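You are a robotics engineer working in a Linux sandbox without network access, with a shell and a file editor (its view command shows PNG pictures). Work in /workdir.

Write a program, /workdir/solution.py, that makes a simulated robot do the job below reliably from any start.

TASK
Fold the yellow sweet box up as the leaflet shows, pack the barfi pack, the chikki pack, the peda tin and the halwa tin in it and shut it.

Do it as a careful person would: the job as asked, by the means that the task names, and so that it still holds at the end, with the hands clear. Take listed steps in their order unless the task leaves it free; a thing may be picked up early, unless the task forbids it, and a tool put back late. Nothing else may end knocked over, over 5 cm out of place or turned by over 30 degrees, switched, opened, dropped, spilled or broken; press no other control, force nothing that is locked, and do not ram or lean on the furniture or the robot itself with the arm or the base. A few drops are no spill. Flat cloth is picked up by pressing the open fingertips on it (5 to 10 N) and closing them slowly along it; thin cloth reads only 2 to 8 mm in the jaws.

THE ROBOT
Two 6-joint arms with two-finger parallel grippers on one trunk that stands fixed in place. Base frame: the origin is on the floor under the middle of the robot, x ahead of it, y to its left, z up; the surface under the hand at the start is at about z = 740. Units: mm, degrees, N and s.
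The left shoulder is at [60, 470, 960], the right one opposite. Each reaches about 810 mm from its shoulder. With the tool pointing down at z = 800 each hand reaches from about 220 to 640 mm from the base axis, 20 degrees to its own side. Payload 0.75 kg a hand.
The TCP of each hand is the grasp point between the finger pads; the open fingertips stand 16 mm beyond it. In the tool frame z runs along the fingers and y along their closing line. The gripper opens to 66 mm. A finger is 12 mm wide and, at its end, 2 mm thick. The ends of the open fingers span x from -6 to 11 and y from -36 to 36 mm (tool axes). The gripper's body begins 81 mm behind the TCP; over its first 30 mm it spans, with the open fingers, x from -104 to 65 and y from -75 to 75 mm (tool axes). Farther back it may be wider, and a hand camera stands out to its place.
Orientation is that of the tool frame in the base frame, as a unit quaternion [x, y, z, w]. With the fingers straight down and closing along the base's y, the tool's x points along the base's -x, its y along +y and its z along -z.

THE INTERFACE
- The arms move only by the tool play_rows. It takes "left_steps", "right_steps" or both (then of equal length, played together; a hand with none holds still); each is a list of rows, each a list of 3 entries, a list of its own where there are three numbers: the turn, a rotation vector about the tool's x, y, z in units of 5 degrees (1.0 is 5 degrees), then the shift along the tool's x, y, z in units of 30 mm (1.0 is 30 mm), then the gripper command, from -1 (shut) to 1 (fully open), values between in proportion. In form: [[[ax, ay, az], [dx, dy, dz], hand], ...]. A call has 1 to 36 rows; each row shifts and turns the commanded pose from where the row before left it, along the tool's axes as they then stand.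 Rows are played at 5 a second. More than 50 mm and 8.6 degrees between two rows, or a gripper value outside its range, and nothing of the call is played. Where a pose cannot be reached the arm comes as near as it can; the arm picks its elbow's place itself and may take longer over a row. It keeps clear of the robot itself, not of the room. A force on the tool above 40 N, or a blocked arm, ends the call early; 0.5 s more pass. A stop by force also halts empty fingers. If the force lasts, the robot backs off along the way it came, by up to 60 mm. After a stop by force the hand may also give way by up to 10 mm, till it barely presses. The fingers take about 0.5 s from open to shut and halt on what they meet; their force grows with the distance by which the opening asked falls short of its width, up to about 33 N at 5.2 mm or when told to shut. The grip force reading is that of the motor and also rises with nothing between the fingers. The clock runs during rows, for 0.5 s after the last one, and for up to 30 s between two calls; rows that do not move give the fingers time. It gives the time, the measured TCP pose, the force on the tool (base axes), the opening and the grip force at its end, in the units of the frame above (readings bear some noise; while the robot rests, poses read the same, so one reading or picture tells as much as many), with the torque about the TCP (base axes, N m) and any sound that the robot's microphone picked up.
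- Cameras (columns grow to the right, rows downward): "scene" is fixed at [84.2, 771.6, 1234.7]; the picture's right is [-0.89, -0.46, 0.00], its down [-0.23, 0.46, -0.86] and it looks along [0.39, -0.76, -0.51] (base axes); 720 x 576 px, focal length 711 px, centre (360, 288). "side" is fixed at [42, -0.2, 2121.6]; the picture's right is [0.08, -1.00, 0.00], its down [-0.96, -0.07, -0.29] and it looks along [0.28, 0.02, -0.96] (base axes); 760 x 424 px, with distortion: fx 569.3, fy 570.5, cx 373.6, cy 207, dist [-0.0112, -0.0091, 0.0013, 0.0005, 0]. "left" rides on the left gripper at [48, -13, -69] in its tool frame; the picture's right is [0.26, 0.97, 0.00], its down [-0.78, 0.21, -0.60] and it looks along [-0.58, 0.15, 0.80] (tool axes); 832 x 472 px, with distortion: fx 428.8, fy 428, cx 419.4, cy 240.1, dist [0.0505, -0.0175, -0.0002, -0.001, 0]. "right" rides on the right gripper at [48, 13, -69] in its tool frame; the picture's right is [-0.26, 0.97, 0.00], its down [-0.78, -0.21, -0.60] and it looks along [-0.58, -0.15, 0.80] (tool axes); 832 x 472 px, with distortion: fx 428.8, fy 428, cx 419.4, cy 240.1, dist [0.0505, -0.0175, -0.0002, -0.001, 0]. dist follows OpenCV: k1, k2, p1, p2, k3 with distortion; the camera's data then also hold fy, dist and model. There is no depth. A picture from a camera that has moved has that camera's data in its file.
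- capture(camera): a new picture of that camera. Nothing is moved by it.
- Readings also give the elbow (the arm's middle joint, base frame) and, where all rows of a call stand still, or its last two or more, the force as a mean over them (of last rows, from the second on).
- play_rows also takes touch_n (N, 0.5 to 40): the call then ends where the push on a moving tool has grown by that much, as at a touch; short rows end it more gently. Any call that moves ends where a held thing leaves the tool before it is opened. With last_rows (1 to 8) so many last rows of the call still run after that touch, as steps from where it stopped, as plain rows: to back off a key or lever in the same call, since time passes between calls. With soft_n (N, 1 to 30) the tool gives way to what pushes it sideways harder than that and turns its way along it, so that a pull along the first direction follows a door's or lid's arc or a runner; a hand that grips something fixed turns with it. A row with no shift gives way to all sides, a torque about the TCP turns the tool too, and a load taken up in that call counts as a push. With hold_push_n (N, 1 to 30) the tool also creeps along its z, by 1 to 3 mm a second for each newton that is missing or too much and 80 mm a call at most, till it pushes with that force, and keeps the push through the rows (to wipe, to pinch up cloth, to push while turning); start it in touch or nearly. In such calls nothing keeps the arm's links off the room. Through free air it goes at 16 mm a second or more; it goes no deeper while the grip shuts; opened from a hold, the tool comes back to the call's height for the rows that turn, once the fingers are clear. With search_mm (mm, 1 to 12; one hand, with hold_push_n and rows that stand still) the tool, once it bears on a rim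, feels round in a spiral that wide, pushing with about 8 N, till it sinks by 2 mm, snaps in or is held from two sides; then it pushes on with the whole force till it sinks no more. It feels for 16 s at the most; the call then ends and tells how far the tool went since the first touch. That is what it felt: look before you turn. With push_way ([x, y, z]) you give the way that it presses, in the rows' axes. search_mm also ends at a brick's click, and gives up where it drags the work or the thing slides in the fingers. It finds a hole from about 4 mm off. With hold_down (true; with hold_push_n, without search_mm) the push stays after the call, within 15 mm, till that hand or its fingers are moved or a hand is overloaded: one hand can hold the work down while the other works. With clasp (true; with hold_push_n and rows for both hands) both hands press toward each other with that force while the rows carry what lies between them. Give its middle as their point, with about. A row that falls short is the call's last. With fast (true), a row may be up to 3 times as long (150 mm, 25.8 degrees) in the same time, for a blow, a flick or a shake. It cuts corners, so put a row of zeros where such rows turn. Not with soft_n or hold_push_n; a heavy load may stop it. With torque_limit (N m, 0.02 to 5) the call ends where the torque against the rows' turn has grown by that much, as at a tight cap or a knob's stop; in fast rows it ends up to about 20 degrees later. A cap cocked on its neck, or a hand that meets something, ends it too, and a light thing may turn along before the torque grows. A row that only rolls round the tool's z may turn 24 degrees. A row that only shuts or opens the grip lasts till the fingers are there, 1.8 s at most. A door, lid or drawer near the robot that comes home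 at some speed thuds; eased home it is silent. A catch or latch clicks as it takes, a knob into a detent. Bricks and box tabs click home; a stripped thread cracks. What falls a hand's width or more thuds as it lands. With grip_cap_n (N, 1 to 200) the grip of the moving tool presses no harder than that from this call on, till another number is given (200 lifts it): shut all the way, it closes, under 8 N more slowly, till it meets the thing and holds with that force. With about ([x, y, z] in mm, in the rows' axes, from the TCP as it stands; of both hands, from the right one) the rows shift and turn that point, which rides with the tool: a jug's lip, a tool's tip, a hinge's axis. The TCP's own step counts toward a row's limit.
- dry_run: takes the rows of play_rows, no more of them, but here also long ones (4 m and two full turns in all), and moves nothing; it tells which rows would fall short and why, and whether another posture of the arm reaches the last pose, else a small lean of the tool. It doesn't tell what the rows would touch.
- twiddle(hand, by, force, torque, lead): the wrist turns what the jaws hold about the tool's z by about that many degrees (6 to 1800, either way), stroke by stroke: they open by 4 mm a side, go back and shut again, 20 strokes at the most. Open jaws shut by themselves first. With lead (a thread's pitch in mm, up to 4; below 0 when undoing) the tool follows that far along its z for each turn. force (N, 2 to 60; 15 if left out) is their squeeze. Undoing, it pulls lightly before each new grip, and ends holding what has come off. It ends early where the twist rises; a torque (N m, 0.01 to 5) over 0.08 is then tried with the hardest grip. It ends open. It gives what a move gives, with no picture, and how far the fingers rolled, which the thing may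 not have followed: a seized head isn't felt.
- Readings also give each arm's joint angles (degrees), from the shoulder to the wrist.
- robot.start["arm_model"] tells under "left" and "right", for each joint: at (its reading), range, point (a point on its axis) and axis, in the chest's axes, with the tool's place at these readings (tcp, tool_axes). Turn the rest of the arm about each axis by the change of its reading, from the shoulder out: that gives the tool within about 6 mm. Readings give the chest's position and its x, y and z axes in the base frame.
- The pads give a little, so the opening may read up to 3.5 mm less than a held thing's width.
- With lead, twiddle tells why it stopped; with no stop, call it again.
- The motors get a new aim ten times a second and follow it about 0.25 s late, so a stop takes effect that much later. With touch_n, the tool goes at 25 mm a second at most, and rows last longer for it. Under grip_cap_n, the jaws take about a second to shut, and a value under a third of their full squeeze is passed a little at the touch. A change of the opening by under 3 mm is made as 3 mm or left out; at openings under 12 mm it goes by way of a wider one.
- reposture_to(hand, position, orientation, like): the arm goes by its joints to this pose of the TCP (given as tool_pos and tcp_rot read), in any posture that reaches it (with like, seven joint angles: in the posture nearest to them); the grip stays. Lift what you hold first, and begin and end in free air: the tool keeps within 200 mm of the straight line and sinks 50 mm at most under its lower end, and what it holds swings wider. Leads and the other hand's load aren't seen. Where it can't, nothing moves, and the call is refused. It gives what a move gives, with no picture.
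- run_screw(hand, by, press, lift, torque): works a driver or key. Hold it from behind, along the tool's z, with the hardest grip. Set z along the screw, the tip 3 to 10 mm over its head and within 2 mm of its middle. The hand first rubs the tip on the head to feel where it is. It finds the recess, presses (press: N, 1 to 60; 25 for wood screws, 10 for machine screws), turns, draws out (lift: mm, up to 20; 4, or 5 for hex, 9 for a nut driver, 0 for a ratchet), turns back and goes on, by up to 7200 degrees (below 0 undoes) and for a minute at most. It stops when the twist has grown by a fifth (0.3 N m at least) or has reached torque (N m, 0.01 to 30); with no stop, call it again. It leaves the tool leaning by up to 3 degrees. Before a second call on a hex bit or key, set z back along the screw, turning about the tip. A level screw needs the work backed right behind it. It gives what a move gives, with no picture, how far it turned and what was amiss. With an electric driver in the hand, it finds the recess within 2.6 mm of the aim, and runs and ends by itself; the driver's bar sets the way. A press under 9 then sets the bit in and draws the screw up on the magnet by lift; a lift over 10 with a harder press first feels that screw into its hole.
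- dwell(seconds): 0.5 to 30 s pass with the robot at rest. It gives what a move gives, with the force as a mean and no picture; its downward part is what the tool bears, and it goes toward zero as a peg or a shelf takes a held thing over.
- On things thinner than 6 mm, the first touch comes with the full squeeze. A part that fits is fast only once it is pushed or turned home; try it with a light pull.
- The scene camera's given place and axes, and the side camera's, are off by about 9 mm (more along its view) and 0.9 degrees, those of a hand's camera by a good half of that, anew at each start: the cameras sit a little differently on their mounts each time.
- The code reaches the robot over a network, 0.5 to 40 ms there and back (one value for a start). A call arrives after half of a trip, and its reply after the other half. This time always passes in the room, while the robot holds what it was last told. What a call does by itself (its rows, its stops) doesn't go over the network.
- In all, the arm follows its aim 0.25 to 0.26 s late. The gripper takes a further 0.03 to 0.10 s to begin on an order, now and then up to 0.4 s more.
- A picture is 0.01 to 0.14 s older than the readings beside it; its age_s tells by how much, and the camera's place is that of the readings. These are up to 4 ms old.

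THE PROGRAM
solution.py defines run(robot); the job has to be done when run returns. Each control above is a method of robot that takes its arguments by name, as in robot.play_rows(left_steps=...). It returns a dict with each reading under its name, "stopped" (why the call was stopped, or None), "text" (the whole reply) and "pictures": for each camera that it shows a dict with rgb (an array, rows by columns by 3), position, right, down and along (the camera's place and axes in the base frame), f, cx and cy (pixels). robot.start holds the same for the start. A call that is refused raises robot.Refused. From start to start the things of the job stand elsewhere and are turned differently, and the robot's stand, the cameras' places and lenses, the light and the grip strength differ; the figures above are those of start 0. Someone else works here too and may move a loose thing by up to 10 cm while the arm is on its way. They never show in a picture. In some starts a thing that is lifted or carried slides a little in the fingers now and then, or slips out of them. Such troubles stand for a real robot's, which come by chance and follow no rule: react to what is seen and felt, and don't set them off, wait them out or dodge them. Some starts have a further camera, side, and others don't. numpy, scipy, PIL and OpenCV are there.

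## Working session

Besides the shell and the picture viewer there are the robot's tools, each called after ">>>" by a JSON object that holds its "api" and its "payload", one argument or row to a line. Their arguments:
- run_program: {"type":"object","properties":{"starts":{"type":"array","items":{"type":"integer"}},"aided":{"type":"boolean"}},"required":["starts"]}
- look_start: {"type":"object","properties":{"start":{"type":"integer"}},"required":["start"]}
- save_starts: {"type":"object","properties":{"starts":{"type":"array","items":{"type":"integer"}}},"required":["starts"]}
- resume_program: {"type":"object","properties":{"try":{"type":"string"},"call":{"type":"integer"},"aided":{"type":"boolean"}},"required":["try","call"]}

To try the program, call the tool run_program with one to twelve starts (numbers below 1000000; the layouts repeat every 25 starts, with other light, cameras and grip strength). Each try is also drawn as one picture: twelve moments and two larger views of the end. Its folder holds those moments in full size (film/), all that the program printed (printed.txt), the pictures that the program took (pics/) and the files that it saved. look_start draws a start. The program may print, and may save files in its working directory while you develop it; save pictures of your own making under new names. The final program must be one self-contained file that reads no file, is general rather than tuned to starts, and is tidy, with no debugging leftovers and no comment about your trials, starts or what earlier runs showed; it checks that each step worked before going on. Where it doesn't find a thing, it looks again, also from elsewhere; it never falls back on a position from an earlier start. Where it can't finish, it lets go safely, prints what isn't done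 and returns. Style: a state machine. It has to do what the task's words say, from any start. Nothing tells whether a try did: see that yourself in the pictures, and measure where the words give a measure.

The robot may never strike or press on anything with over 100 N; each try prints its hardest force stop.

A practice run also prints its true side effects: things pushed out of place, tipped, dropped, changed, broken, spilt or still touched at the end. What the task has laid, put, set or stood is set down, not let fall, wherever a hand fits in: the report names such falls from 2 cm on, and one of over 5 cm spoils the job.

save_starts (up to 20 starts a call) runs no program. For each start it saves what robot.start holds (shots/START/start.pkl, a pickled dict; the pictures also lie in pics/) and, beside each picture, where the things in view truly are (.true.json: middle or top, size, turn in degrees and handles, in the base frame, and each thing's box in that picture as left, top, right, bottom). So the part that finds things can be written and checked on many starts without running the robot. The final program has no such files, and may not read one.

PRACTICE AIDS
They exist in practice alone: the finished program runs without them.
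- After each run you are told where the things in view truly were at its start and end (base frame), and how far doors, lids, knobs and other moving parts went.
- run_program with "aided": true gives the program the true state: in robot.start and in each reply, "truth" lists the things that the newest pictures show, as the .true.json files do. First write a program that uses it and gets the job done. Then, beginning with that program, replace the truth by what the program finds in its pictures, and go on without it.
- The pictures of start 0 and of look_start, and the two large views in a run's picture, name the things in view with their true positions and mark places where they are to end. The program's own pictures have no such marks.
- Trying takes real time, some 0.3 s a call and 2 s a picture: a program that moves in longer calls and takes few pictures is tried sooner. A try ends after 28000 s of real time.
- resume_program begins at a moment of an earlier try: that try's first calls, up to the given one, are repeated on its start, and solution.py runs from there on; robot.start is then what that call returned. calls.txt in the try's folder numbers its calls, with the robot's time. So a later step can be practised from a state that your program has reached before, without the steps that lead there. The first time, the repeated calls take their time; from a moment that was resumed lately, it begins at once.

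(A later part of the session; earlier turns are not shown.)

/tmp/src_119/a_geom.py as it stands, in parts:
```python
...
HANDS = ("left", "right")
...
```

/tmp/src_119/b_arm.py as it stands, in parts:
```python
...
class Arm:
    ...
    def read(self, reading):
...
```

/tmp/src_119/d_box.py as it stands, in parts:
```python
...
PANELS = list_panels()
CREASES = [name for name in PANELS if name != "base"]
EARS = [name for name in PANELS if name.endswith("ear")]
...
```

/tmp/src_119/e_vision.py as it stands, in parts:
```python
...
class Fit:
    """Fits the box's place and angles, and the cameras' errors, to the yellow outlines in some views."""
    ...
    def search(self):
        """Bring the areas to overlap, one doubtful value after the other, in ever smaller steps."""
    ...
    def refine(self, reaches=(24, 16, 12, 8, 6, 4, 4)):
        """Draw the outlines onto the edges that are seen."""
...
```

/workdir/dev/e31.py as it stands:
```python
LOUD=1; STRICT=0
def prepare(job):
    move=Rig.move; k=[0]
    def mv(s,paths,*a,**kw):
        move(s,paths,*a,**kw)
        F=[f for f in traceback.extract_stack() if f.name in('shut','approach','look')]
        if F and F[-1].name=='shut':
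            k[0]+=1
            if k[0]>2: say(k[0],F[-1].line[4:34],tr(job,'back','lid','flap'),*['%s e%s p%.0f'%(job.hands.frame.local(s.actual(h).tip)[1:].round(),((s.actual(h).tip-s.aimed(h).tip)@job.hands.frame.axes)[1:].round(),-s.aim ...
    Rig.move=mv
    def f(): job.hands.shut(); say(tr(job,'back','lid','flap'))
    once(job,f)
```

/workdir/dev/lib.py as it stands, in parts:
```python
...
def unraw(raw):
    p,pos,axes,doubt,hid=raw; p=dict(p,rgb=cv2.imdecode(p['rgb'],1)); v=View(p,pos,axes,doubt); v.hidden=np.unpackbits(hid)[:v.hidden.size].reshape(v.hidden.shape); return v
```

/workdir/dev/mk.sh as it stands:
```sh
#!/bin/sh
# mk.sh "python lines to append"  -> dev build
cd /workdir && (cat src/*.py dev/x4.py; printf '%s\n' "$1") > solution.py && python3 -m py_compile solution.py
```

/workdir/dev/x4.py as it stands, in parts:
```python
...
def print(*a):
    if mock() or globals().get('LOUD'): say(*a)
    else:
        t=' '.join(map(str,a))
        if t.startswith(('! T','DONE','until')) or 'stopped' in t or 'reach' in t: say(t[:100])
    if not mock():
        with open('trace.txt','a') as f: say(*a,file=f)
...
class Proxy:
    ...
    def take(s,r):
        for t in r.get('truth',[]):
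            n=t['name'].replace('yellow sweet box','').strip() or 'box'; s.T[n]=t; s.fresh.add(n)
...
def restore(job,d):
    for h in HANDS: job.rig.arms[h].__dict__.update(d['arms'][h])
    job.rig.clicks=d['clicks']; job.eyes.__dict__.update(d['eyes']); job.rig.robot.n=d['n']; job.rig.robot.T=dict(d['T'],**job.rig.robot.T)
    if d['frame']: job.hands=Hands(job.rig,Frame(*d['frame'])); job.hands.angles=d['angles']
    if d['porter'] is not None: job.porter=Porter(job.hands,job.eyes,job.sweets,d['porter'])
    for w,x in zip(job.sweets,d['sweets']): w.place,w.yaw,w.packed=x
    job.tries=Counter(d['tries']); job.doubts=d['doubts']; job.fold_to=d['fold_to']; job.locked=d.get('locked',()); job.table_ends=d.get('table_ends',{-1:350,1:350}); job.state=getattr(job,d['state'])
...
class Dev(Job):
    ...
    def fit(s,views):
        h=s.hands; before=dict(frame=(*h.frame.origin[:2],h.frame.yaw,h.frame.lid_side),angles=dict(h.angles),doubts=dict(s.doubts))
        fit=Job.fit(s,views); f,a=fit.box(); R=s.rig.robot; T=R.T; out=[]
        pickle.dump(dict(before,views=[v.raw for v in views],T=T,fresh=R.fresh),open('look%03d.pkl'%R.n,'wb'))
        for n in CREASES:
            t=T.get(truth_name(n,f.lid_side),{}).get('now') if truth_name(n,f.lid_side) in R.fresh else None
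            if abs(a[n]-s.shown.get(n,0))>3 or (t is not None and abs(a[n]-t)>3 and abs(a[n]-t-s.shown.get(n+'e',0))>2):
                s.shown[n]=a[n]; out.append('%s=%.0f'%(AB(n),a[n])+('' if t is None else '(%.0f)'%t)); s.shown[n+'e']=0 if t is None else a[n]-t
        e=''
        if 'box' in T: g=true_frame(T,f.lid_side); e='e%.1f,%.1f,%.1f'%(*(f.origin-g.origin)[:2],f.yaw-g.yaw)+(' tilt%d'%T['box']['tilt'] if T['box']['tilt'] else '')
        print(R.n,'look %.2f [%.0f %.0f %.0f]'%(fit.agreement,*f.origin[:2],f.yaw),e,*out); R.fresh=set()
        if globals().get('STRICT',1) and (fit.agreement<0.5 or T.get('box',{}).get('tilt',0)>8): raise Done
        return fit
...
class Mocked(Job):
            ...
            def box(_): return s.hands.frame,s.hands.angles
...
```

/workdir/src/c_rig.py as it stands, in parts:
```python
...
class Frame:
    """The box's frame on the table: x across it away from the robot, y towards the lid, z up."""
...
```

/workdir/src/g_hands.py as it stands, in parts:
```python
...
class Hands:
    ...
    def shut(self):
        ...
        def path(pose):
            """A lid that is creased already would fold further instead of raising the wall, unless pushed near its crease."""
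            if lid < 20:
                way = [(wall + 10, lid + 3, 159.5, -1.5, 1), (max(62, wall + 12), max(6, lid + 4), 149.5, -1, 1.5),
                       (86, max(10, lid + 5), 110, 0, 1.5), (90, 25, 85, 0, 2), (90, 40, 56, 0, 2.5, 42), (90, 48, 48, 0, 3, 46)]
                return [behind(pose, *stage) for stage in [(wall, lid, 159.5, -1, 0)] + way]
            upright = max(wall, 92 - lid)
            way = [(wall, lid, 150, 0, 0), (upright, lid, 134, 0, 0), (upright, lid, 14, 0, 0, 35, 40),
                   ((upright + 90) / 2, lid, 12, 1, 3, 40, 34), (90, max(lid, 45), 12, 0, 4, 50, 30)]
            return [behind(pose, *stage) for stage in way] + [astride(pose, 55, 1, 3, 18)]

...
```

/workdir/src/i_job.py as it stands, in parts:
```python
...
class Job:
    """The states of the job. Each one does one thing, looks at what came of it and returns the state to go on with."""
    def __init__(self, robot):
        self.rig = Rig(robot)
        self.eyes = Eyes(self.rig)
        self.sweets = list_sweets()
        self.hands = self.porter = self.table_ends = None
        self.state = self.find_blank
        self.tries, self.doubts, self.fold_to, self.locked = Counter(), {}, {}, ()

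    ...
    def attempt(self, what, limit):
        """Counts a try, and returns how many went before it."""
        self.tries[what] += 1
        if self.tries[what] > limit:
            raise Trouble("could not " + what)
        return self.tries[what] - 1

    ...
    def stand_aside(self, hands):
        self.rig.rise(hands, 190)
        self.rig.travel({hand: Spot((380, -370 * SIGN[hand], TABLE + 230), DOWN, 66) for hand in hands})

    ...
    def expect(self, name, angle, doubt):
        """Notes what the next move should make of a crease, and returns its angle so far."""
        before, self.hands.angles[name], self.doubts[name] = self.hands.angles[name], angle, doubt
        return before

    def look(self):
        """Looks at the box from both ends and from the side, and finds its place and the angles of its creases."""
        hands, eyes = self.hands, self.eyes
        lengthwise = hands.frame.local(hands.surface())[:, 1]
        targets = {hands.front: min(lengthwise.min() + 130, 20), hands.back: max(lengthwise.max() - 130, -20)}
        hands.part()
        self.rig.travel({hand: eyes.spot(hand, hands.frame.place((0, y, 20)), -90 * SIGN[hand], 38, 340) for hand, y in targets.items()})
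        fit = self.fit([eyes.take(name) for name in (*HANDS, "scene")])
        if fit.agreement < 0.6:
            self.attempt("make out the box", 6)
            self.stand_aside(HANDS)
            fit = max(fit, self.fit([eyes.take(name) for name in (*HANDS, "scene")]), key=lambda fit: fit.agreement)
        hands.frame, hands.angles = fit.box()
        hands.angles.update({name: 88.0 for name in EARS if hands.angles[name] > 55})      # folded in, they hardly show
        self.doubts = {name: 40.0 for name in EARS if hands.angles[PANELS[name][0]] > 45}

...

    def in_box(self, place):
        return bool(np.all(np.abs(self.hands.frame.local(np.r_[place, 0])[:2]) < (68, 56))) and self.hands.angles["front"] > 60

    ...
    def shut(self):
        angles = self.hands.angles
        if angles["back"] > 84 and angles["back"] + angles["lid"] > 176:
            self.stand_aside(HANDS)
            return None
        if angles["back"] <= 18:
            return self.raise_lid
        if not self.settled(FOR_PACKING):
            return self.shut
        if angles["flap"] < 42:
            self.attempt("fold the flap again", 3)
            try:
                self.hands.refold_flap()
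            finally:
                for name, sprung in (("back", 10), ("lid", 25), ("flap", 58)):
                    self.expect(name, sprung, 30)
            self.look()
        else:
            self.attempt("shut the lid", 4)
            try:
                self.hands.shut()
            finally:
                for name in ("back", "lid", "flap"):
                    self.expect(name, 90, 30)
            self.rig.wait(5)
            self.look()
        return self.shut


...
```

```bash
cd /workdir; cat dev/lib.py | head -20; python3 - <<'E'
p='src/i_job.py'; s=open(p).read()
old=s[s.index("        if fit.agreement < 0.6:\n"):s.index("    def in_box(")]
new='''        if fit.agreement < 0.75:
            self.stand_aside(HANDS)
            fit = max(fit, self.fit([eyes.take(name) for name in (*HANDS, "scene")]), key=lambda fit: fit.agreement)
        hands.frame, hands.angles = fit.box()
        hands.angles.update({name: 88.0 for name in EARS if hands.angles[name] > 55})      # folded in, they hardly show
        self.doubts = {name: 40.0 for name in EARS if hands.angles[PANELS[name][0]] > 45}
        if fit.agreement < 0.6:
            self.attempt("make out the box", 4)
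            self.look()
        self.last_seen = dict(hands.angles)

    def fit(self, views):
        """The box as the views show it: as expected, else pushed out of place, else folded otherwise, else as last seen."""
        best, expected = None, self.hands.angles
        for angles, frame_doubt, least, enough in ((expected, (8, 8, 4), 2.0, 0.88), (expected, (45, 45, 15), 2.0, 0.88),
                                                   (expected, (20, 20, 8), 20.0, 0.8), (self.last_seen, (45, 45, 15), 2.0, 0.88),
                                                   (self.last_seen, (45, 45, 15), 15.0, 0.88)):
            fit = Fit(views, best.box()[0] if best else self.hands.frame, angles, frame_doubt,
                      {name: self.doubts.get(name, least) if angles is expected else least for name in CREASES if name not in self.locked})
            fit.search()
            fit.refine()
            if not best or fit.agreement > best.agreement + 0.04:
                best = fit
            if best.agreement > enough:
                break
        return best

'''
s=s.replace(old,new)
s=s.replace('self.tries, self.doubts, self.fold_to, self.locked = Counter(), {}, {}, ()','self.tries, self.doubts, self.last_seen, self.fold_to, self.locked = Counter(), {}, {}, {}, ()')
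s=s.replace('''                for name, sprung in (("back", 10), ("lid", 25), ("flap", 58)):
                    self.expect(name, sprung, 30)''','''                for name, sprung, doubt in (("back", 10, 30), ("lid", 25, 30), ("flap", 58, 3)):
                    self.expect(name, sprung, doubt)''')
open(p,'w').write(s)
p='src/g_hands.py'; s=open(p).read()
s=s.replace("            if lid < 20:\n","            if lid < 35:\n")
open(p,'w').write(s)
p='dev/x4.py'; s=open(p).read()
s=s.replace("job.hands.angles=d['angles']","job.hands.angles=d['angles']; job.last_seen=dict(d['angles'])")
s=s.replace("doubts=dict(s.doubts))\n        fit=Job","doubts=dict(s.doubts),last_seen=dict(s.last_seen),locked=s.locked)\n        fit=Job")
open(p,'w').write(s)
E
cat > /tmp/t5.py <<'E'
exec(open('/workdir/dev/lib.py').read())
import types,time
for f,g in (('122_start10/look674','122_start10/st649'),('123_start10/look734','123_start10/st709'),('123_start10/look797','123_start10/st769')):
    d=pickle.load(open('/workdir/runs/'+f+'.pkl','rb')); p=pickle.load(open('/workdir/runs/'+g+'.pkl','rb'))
    j=types.SimpleNamespace(hands=types.SimpleNamespace(frame=Frame(*d['frame']),angles=d['angles']),doubts=d['doubts'],locked=p['locked'],last_seen=p['angles'])
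    t=time.time(); fit=Job.fit(j,[unraw(r) for r in d['views']]); fr,a=fit.box()
    print(f,round(fit.agreement,2),fr.origin[:2].round(),d['T']['box']['centre'],{n:round(a[n]) for n in('back','lid','flap')},round(time.time()-t,1))
E
python3 /tmp/t5.py
```

```text
import sys,glob,json,pickle,time; sys.path.insert(0,'/workdir/dev')
from mont import mont
exec(''.join(open(f).read() for f in sorted(glob.glob('/workdir/src/*.py'))))
np.set_printoptions(precision=2,suppress=True,linewidth=200)
def truth(st):
    T={}
    for f in glob.glob(f'/workdir/shots/{st}/pics/*.true.json'):
        for t in json.load(open(f))['things']: T[t['name'].replace('yellow sweet box','').strip() or 'box']=t
    return T
def tframe(T):
    b=T['box']; yaw=b['yaw']; s=1 if abs(yaw)<90 else -1
    return Frame(b['centre'][0],b['centre'][1],yaw if s>0 else wrap(yaw+180),s)
def start(st): return pickle.load(open(f'/workdir/shots/{st}/start.pkl','rb'))
def overlay(fit,k,scale=1):
    v=fit.views[k]; im=v.rgb[...,::-1].copy(); im[v.hidden>0]*=(1.6,.7,.7); im=cv2.resize(im.clip(0,255).astype('u1'),None,fx=scale,fy=scale,interpolation=cv2.INTER_CUBIC)
    px=list(fit.pixels(FINE,fit.values))[k]; S=lambda p:np.round(((p+.5)*scale-.5)*8).astype('i4')
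    ch,n,o,bo=fit.edges(v,px,4)
    for loop in FINE.loops:
        for p in px[loop]:
            if np.abs(p).max()<2000: cv2.circle(im,tuple(map(int,S(p))),2,(255,255,255),-1,shift=3)
122_start10/look674 0.95 [367. -70.] [366.0, -71.0, 741.0] {'back': 12, 'lid': 31, 'flap': 62} 1.3
123_start10/look734 0.95 [366. -78.] [365.0, -79.0, 741.0] {'back': 17, 'lid': 26, 'flap': 90} 1.4
123_start10/look797 0.95 [369. -75.] [368.0, -76.0, 741.0] {'back': 15, 'lid': 25, 'flap': 83} 1.3
```

```bash
cd /workdir; sh dev/mk.sh "RESUME='118_start10:595 118_start10:632'
LOUD=1"
```

```text
(no output)
```

>>> {"api": "resume_program", "payload": {
  "try": "118_start10",
  "call": 632,
  "aided": true
}}

```text
start 10: the program ran to its end; ended at 1728 s after 78 calls; force stops 3, the hardest at 40 N; side effects: none; picture: runs/124_start10/film.png
truly, at the start (base frame, mm): yellow sweet box middle [434.0, -116.0, 741.0], turned 12.0 degrees; barfi pack middle [447.0, -443.0, 751.0], turned -180.0 degrees; yellow sweet box inside top [433.0, -114.0, 743.0], turned 12.0 degrees; chikki pack middle [638.0, -434.0, 750.0], turned 126.0 degrees; peda tin middle [523.0, 320.0, 751.0], turned 35.0 degrees; halwa tin middle [334.0, 274.0, 751.0], turned -97.0 degrees; yellow sweet box left lid wing middle [299.0, 52.0, 741.0], turned to 0.0 degrees (shut 90.0, open 0.0); yellow sweet box left front ear middle [350.0, -234.0, 741.0], turned to -0.0 degrees (shut 90.0, open 0.0); yellow sweet box left back ear middle [309.0, -44.0, 741.0], turned to 0.0 degrees (shut 90.0, open 0.0); yellow sweet box left side middle [329.0, -138.0, 741.0], turned to -0.0 degrees (shut 90.0, open 0.0); yellow sweet box front wall middle [454.0, -211.0, 741.0], turned to -0.0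 degrees (shut 90.0, open 0.0); yellow sweet box lid middle [394.0, 69.0, 741.0], turned to -0.0 degrees (shut 90.0, open 0.0); yellow sweet box wall top middle [460.0, -239.0, 741.0], turned to -0.0 degrees (shut 90.0, open 0.0); yellow sweet box inner wall middle [466.0, -267.0, 741.0], turned to -0.0 degrees (shut 90.0, open 0.0); yellow sweet box lid flap middle [376.0, 155.0, 741.0], turned to 0.0 degrees (shut 90.0, open 0.0); yellow sweet box back wall middle [413.0, -21.0, 741.0], turned to -0.0 degrees (shut 90.0, open 0.0)
truly, at the end (base frame, mm): yellow sweet box middle [378.0, 2.0, 741.0], turned -5.0 degrees; barfi pack middle [411.0, -17.0, 754.0], turned 175.0 degrees; yellow sweet box inside top [378.0, 3.0, 743.0], turned -5.0 degrees; chikki pack middle [340.0, -11.0, 753.0], turned 176.0 degrees; peda tin middle [413.0, 32.0, 754.0], turned 30.0 degrees; halwa tin middle [351.0, 37.0, 754.0], turned -107.0 degrees; yellow sweet box lid flap middle [394.0, 188.0, 892.0], turned to 56.9 degrees (shut 90.0, open 0.0); yellow sweet box lid middle [391.0, 157.0, 819.0], turned to 27.5 degrees (shut 90.0, open 0.0); yellow sweet box left lid wing middle [314.0, 150.0, 832.0], turned to 90.7 degrees (shut 90.0, open 0.0); yellow sweet box right lid wing middle [467.0, 137.0, 832.0], turned to 88.2 degrees (shut 90.0, open 0.0); yellow sweet box wall top middle [372.0, -67.0, 793.0], turned to 90.4 degrees (shut 90.0, open 0.0); yellow sweet box back wall middle [386.0, 96.0, 753.0], turned to 26.9 degrees (shut 90.0, open 0.0); yellow sweet box left back ear middle [331.0, 76.0, 767.0], turned to 87.4 degrees (shut 90.0, open 0.0); yellow sweet box front wall middle [372.0, -70.0, 767.0], turned to 89.4 degrees (shut 90.0, open 0.0); yellow sweet box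 right front ear middle [424.0, -71.0, 767.0], turned to 89.6 degrees (shut 90.0, open 0.0); yellow sweet box inner wall middle [372.0, -63.0, 767.0], turned to 88.8 degrees (shut 90.0, open 0.0)
truly, parts that move: yellow sweet box left lid wing turns from 90 (shut) to 0 (open) degrees: 0 at the start, 0 to 94 on the way, 90.7 at the end; yellow sweet box left front ear turns from 90 (shut) to 0 (open) degrees: -0 at the start, -0 to 90.1 on the way, 89.6 at the end; yellow sweet box left back ear turns from 90 (shut) to 0 (open) degrees: 0 at the start, 0 to 93.9 on the way, 87.4 at the end; yellow sweet box left side turns from 90 (shut) to 0 (open) degrees: -0 at the start, -0 to 89.7 on the way, 89.6 at the end; yellow sweet box front wall turns from 90 (shut) to 0 (open) degrees: -0 at the start, -0 to 90.5 on the way, 89.4 at the end; yellow sweet box lid turns from 90 (shut) to 0 (open) degrees: -0 at the start, -0 to 60.6 on the way, 27.5 at the end; yellow sweet box wall top turns from 90 (shut) to 0 (open) degrees: -0 at the start, -0 to 92.1 on the way, 90.4 at the end; yellow sweet box inner wall turns from 90 (shut) to 0 (open) degrees: -0 at the start, -0 to 88.8 on the way, 88.8 at the end
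632 == shut t=1537
649 look 0.97 [371 12 -0] e1.3,-0.0,-0.3 fr=90(89) to=90(91) in=90(88) ba=9(49) li=25(26) fl=58(57) fs=90(90) ffe=88(90) fbe=79(88) fw=88(89) ns=90(90) nfe=88(90) nbe=78(87) nw=94(94)
649 == raise_lid t=1586
664 look 0.98 [371 12 -0] e1.4,0.7,-0.4 ba=25 li=21(24) nbe=66(89)
664 == pack t=1628
664 == shut t=1628
672 shut >> stopped in row 8 (left hand): the force on the tool passed its limit at 40 N (the readings are from after the 
679 look 0.97 [374 8 -2] e1.2,0.1,-0.1 ba=28(64) li=27(28) fl=90(57) fbe=73(88) nbe=73(87)
687 shut >> stopped in row 8 (left hand): the force on the tool passed its limit at 40 N (the readings are from after the 
694 look 0.97 [376 5 -4] e1.4,0.0,-0.6 ba=27(69) fbe=73(99) nbe=81(87)
702 shut >> stopped in row 8 (left hand): the force on the tool passed its limit at 40 N (the readings are from after the 
709 look 0.97 [379 2 -5] e1.2,-0.1,-0.2 fbe=78(88) nbe=83(87)
! TROUBLE could not shut the lid
```

```bash
cd /workdir; python3 - <<'E'
p='src/g_hands.py'; s=open(p).read()
s=s.replace("            if lid < 35:\n","            if lid < 15:\n")
s=s.replace('''            upright = max(wall, 92 - lid)
            way = [(wall, lid, 150, 0, 0), (upright, lid, 134, 0, 0), (upright, lid, 14, 0, 0, 35, 40),
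                   ((upright + 90) / 2, lid, 12, 1, 3, 40, 34), (90, max(lid, 45), 12, 0, 4, 50, 30)]
''','''            rise = max(0, 75 - wall - lid) / 3
            way = [(wall, lid, 150, 0, 0), (wall + rise, lid + 2 * rise, 134, 0, 0), (wall + rise, lid + 2 * rise, 10, 0, 0, 40, 40),
                   ((wall + 90) / 2, lid, 10, 1, 3, 42, 34), (75, lid, 11, 0, 4, 46, 32), (90, max(lid, 45), 12, 0, 4, 50, 30)]
''')
open(p,'w').write(s)
E
sh dev/mk.sh "RESUME='124_start10:664'
$(cat dev/e31.py)"
```

```text
(no output)
```

>>> {"api": "resume_program", "payload": {
  "try": "124_start10",
  "call": 32,
  "aided": true
}}

```text
start 10: the program ran to its end; ended at 94 s after 5 calls; force stops 0; side effects: none; picture: runs/125_start10/film.png
truly, at the start (base frame, mm): yellow sweet box middle [434.0, -116.0, 741.0], turned 12.0 degrees; barfi pack middle [447.0, -443.0, 751.0], turned -180.0 degrees; yellow sweet box inside top [433.0, -114.0, 743.0], turned 12.0 degrees; chikki pack middle [638.0, -434.0, 750.0], turned 126.0 degrees; peda tin middle [523.0, 320.0, 751.0], turned 35.0 degrees; halwa tin middle [334.0, 274.0, 751.0], turned -97.0 degrees; yellow sweet box left lid wing middle [299.0, 52.0, 741.0], turned to 0.0 degrees (shut 90.0, open 0.0); yellow sweet box left front ear middle [350.0, -234.0, 741.0], turned to -0.0 degrees (shut 90.0, open 0.0); yellow sweet box left back ear middle [309.0, -44.0, 741.0], turned to 0.0 degrees (shut 90.0, open 0.0); yellow sweet box left side middle [329.0, -138.0, 741.0], turned to -0.0 degrees (shut 90.0, open 0.0); yellow sweet box front wall middle [454.0, -211.0, 741.0], turned to -0.0 degrees (shut 90.0, open 0.0); yellow sweet box lid middle [394.0, 69.0, 741.0], turned to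 -0.0 degrees (shut 90.0, open 0.0); yellow sweet box wall top middle [460.0, -239.0, 741.0], turned to -0.0 degrees (shut 90.0, open 0.0); yellow sweet box inner wall middle [466.0, -267.0, 741.0], turned to -0.0 degrees (shut 90.0, open 0.0); yellow sweet box lid flap middle [376.0, 155.0, 741.0], turned to 0.0 degrees (shut 90.0, open 0.0); yellow sweet box back wall middle [413.0, -21.0, 741.0], turned to -0.0 degrees (shut 90.0, open 0.0)
truly, at the end (base frame, mm): yellow sweet box middle [434.0, -116.0, 741.0], turned 12.0 degrees; barfi pack middle [447.0, -443.0, 751.0], turned -180.0 degrees; yellow sweet box inside top [433.0, -114.0, 743.0], turned 12.0 degrees; chikki pack middle [638.0, -434.0, 750.0], turned 126.0 degrees; peda tin middle [523.0, 320.0, 751.0], turned 35.0 degrees; halwa tin middle [334.0, 274.0, 751.0], turned -97.0 degrees; yellow sweet box front wall middle [454.0, -211.0, 741.0], turned to -0.0 degrees (shut 90.0, open 0.0); yellow sweet box left side middle [329.0, -138.0, 741.0], turned to -0.0 degrees (shut 90.0, open 0.0); yellow sweet box right side middle [539.0, -93.0, 741.0], turned to -0.0 degrees (shut 90.0, open 0.0); yellow sweet box wall top middle [460.0, -239.0, 741.0], turned to -0.0 degrees (shut 90.0, open 0.0); yellow sweet box back wall middle [413.0, -21.0, 741.0], turned to -0.0 degrees (shut 90.0, open 0.0); yellow sweet box left front ear middle [350.0, -234.0, 741.0], turned to -0.0 degrees (shut 90.0, open 0.0); yellow sweet box right front ear middle [559.0, -189.0, 741.0], turned to -0.0 degrees (shut 90.0, open 0.0); yellow sweet box inner wall middle [466.0, -267.0, 741.0], turned to -0.0 degrees (shut 90.0, open 0.0); yellow sweet box left back ear middle [309.0, -44.0, 741.0], turned to 0.0 degrees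 (shut 90.0, open 0.0); yellow sweet box right back ear middle [518.0, 1.0, 741.0], turned to 0.0 degrees (shut 90.0, open 0.0)
truly, parts that move: yellow sweet box left lid wing turns from 90 (shut) to 0 (open) degrees: 0 at the start, 0 to 0 on the way, 0 at the end; yellow sweet box left front ear turns from 90 (shut) to 0 (open) degrees: -0 at the start, -0 to -0 on the way, -0 at the end; yellow sweet box left back ear turns from 90 (shut) to 0 (open) degrees: 0 at the start, 0 to 0 on the way, 0 at the end; yellow sweet box left side turns from 90 (shut) to 0 (open) degrees: -0 at the start, -0 to -0 on the way, -0 at the end; yellow sweet box front wall turns from 90 (shut) to 0 (open) degrees: -0 at the start, -0 to -0 on the way, -0 at the end; yellow sweet box lid turns from 90 (shut) to 0 (open) degrees: -0 at the start, -0 to -0 on the way, -0 at the end; yellow sweet box wall top turns from 90 (shut) to 0 (open) degrees: -0 at the start, -0 to -0 on the way, -0 at the end; yellow sweet box inner wall turns from 90 (shut) to 0 (open) degrees: -0 at the start, -0 to -0 on the way, -0 at the end
664 == shut t=84
664 == exp t=84
669 travel >> left hand out of reach, approached as far as the arm can: row 4 (row 4: joint 2 at its end (1 is at the should
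STOP a pose was out of reach
DONE 669 t=94 {'bring the box to its place of work': 5, 'prise up the inner': 2, 'prise up the far side': 2, 'prise up the far wing': 2, 'raise the lid': 2, 'pack the halwa tin': 2}
```

>>> {"api": "resume_program", "payload": {
  "try": "124_start10",
  "call": 664,
  "aided": true
}}

```text
start 10: the program ran to its end; ended at 1690 s after 41 calls; force stops 0; side effects: none; picture: runs/126_start10/film.png
truly, at the start (base frame, mm): yellow sweet box middle [434.0, -116.0, 741.0], turned 12.0 degrees; barfi pack middle [447.0, -443.0, 751.0], turned -180.0 degrees; yellow sweet box inside top [433.0, -114.0, 743.0], turned 12.0 degrees; chikki pack middle [638.0, -434.0, 750.0], turned 126.0 degrees; peda tin middle [523.0, 320.0, 751.0], turned 35.0 degrees; halwa tin middle [334.0, 274.0, 751.0], turned -97.0 degrees; yellow sweet box left lid wing middle [299.0, 52.0, 741.0], turned to 0.0 degrees (shut 90.0, open 0.0); yellow sweet box left front ear middle [350.0, -234.0, 741.0], turned to -0.0 degrees (shut 90.0, open 0.0); yellow sweet box left back ear middle [309.0, -44.0, 741.0], turned to 0.0 degrees (shut 90.0, open 0.0); yellow sweet box left side middle [329.0, -138.0, 741.0], turned to -0.0 degrees (shut 90.0, open 0.0); yellow sweet box front wall middle [454.0, -211.0, 741.0], turned to -0.0 degrees (shut 90.0, open 0.0); yellow sweet box lid middle [394.0, 69.0, 741.0], turned to -0.0 degrees (shut 90.0, open 0.0); yellow sweet box wall top middle [460.0, -239.0, 741.0], turned to -0.0 degrees (shut 90.0, open 0.0); yellow sweet box inner wall middle [466.0, -267.0, 741.0], turned to -0.0 degrees (shut 90.0, open 0.0); yellow sweet box lid flap middle [376.0, 155.0, 741.0], turned to 0.0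 degrees (shut 90.0, open 0.0); yellow sweet box back wall middle [413.0, -21.0, 741.0], turned to -0.0 degrees (shut 90.0, open 0.0)
truly, at the end (base frame, mm): yellow sweet box middle [369.0, -6.0, 741.0], turned 0.0 degrees; barfi pack middle [405.0, -25.0, 754.0], turned -180.0 degrees; yellow sweet box inside top [369.0, -4.0, 743.0], turned 0.0 degrees; chikki pack middle [334.0, -25.0, 753.0], turned -179.0 degrees; peda tin middle [402.0, 27.0, 754.0], turned 35.0 degrees; halwa tin middle [341.0, 30.0, 754.0], turned -100.0 degrees; yellow sweet box wall top middle [369.0, -74.0, 792.0], turned to 90.6 degrees (shut 90.0, open 0.0); yellow sweet box back wall middle [369.0, 67.0, 767.0], turned to 87.7 degrees (shut 90.0, open 0.0); yellow sweet box inner wall middle [369.0, -71.0, 767.0], turned to 88.6 degrees (shut 90.0, open 0.0); yellow sweet box front wall middle [369.0, -78.0, 767.0], turned to 89.4 degrees (shut 90.0, open 0.0); yellow sweet box lid flap middle [369.0, -66.0, 765.0], turned to 84.5 degrees (shut 90.0, open 0.0); yellow sweet box left back ear middle [316.0, 63.0, 767.0], turned to 89.5 degrees (shut 90.0, open 0.0); yellow sweet box lid middle [369.0, 1.0, 789.0], turned to 95.1 degrees (shut 90.0, open 0.0); yellow sweet box left lid wing middle [293.0, -1.0, 770.0], turned to 92.6 degrees (shut 90.0, open 0.0); yellow sweet box right lid wing middle [446.0, -1.0, 770.0], turned to 89.2 degrees (shut 90.0, open 0.0); yellow sweet box right side middle [451.0, -6.0, 767.0], turned to 89.8 degrees (shut 90.0, open 0.0)
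truly, parts that move: yellow sweet box left lid wing turns from 90 (shut) to 0 (open) degrees: 0 at the start, 0 to 94 on the way, 92.6 at the end; yellow sweet box left front ear turns from 90 (shut) to 0 (open) degrees: -0 at the start, -0 to 90.1 on the way, 89.6 at the end; yellow sweet box left back ear turns from 90 (shut) to 0 (open) degrees: 0 at the start, 0 to 90 on the way, 89.5 at the end; yellow sweet box left side turns from 90 (shut) to 0 (open) degrees: -0 at the start, -0 to 89.8 on the way, 89.8 at the end; yellow sweet box front wall turns from 90 (shut) to 0 (open) degrees: -0 at the start, -0 to 90.5 on the way, 89.4 at the end; yellow sweet box lid turns from 90 (shut) to 0 (open) degrees: -0 at the start, -0 to 95.2 on the way, 95.1 at the end; yellow sweet box wall top turns from 90 (shut) to 0 (open) degrees: -0 at the start, -0 to 92.1 on the way, 90.6 at the end; yellow sweet box inner wall turns from 90 (shut) to 0 (open) degrees: -0 at the start, -0 to 88.6 on the way, 88.6 at the end
664 == shut t=1628
664 == exp t=1628
3 go(back, *path(pose), step=7) ba=87 li=53 fl=56 [65. 51.] e[-0.  1.] p1
4 go(front, on_wall(-66, 60), on ba=85 li=55 fl=56 [-116.   80.] e[-1. -2.] p-0
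5 go(back, astride(pose, 63), st ba=82 li=56 fl=56 [52. 55.] e[-0. -1.] p3
6 go(front, past_edge(flap), *[p ba=81 li=52 fl=95 [-61.  62.] e[-3.  0.] p-0
7 move({back: [astride(pose, 71, ba=90 li=47 fl=105 [44. 61.] e[-6. 12.] p7 [-64.  51.] e[-8. -8.] p-0
8 ot rig.sink(back, 18): ba=90 li=48 fl=103 [45. 61.] e[-5. 13.] p10
9 ot rig.sink(back, 18): ba=83 li=62 fl=106 [49. 57.] e[-1.  8.] p13
10 ot rig.sink(back, 18): ba=83 li=63 fl=107 [49. 57.] e[-1.  8.] p16
11 ot rig.sink(back, 18): ba=84 li=68 fl=116 [51. 52.] e[0. 3.] p19
12 ot rig.sink(back, 18): ba=84 li=69 fl=117 [51. 51.] e[1. 2.] p22
13 ot rig.sink(back, 18): ba=85 li=70 fl=118 [51. 50.] e[1. 1.] p25
14 go(front, on_wall(-80, 63, 0,  ba=88 li=95 fl=84 [-61. 101.] e[1. 1.] p-0
15 move({back: [astride(pose, 84, ba=88 li=93 fl=87 [49. 43.] e[-1. -5.] p6 [-60.  70.] e[1. 2.] p-0
16 move({back: [astride(pose, 88, ba=88 li=95 fl=84 [48. 46.] e[-2.  0.] p4 [-66.  49.] e[-6. -5.] p14
17 go(back, astride(pose, 88, 0,  ba=88 li=95 fl=84 [58. 70.] e[ 0. -1.] p-0
18 go(front, on_wall(-60, 56, 0,  ba=88 li=95 fl=84 [-74.  88.] e[ 1. -2.] p-0
ba=88 li=95 fl=84
DONE 705 t=1690 {'bring the box to its place of work': 5, 'prise up the inner': 2, 'prise up the far side': 2, 'prise up the far wing': 2, 'raise the lid': 2, 'pack the halwa tin': 2}
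```

```bash
cd /workdir; sh dev/mk.sh "STRICT=1"; timeout 500 python3 dev/mock.py 19 | tail -8
```

```text
pick put_by fold_sides halwa tin [378. 230.] [410. 290.] intr [ 40.7 -18.7]
DONE 402 t=0 {'bring the box to its place of work': 3}
```

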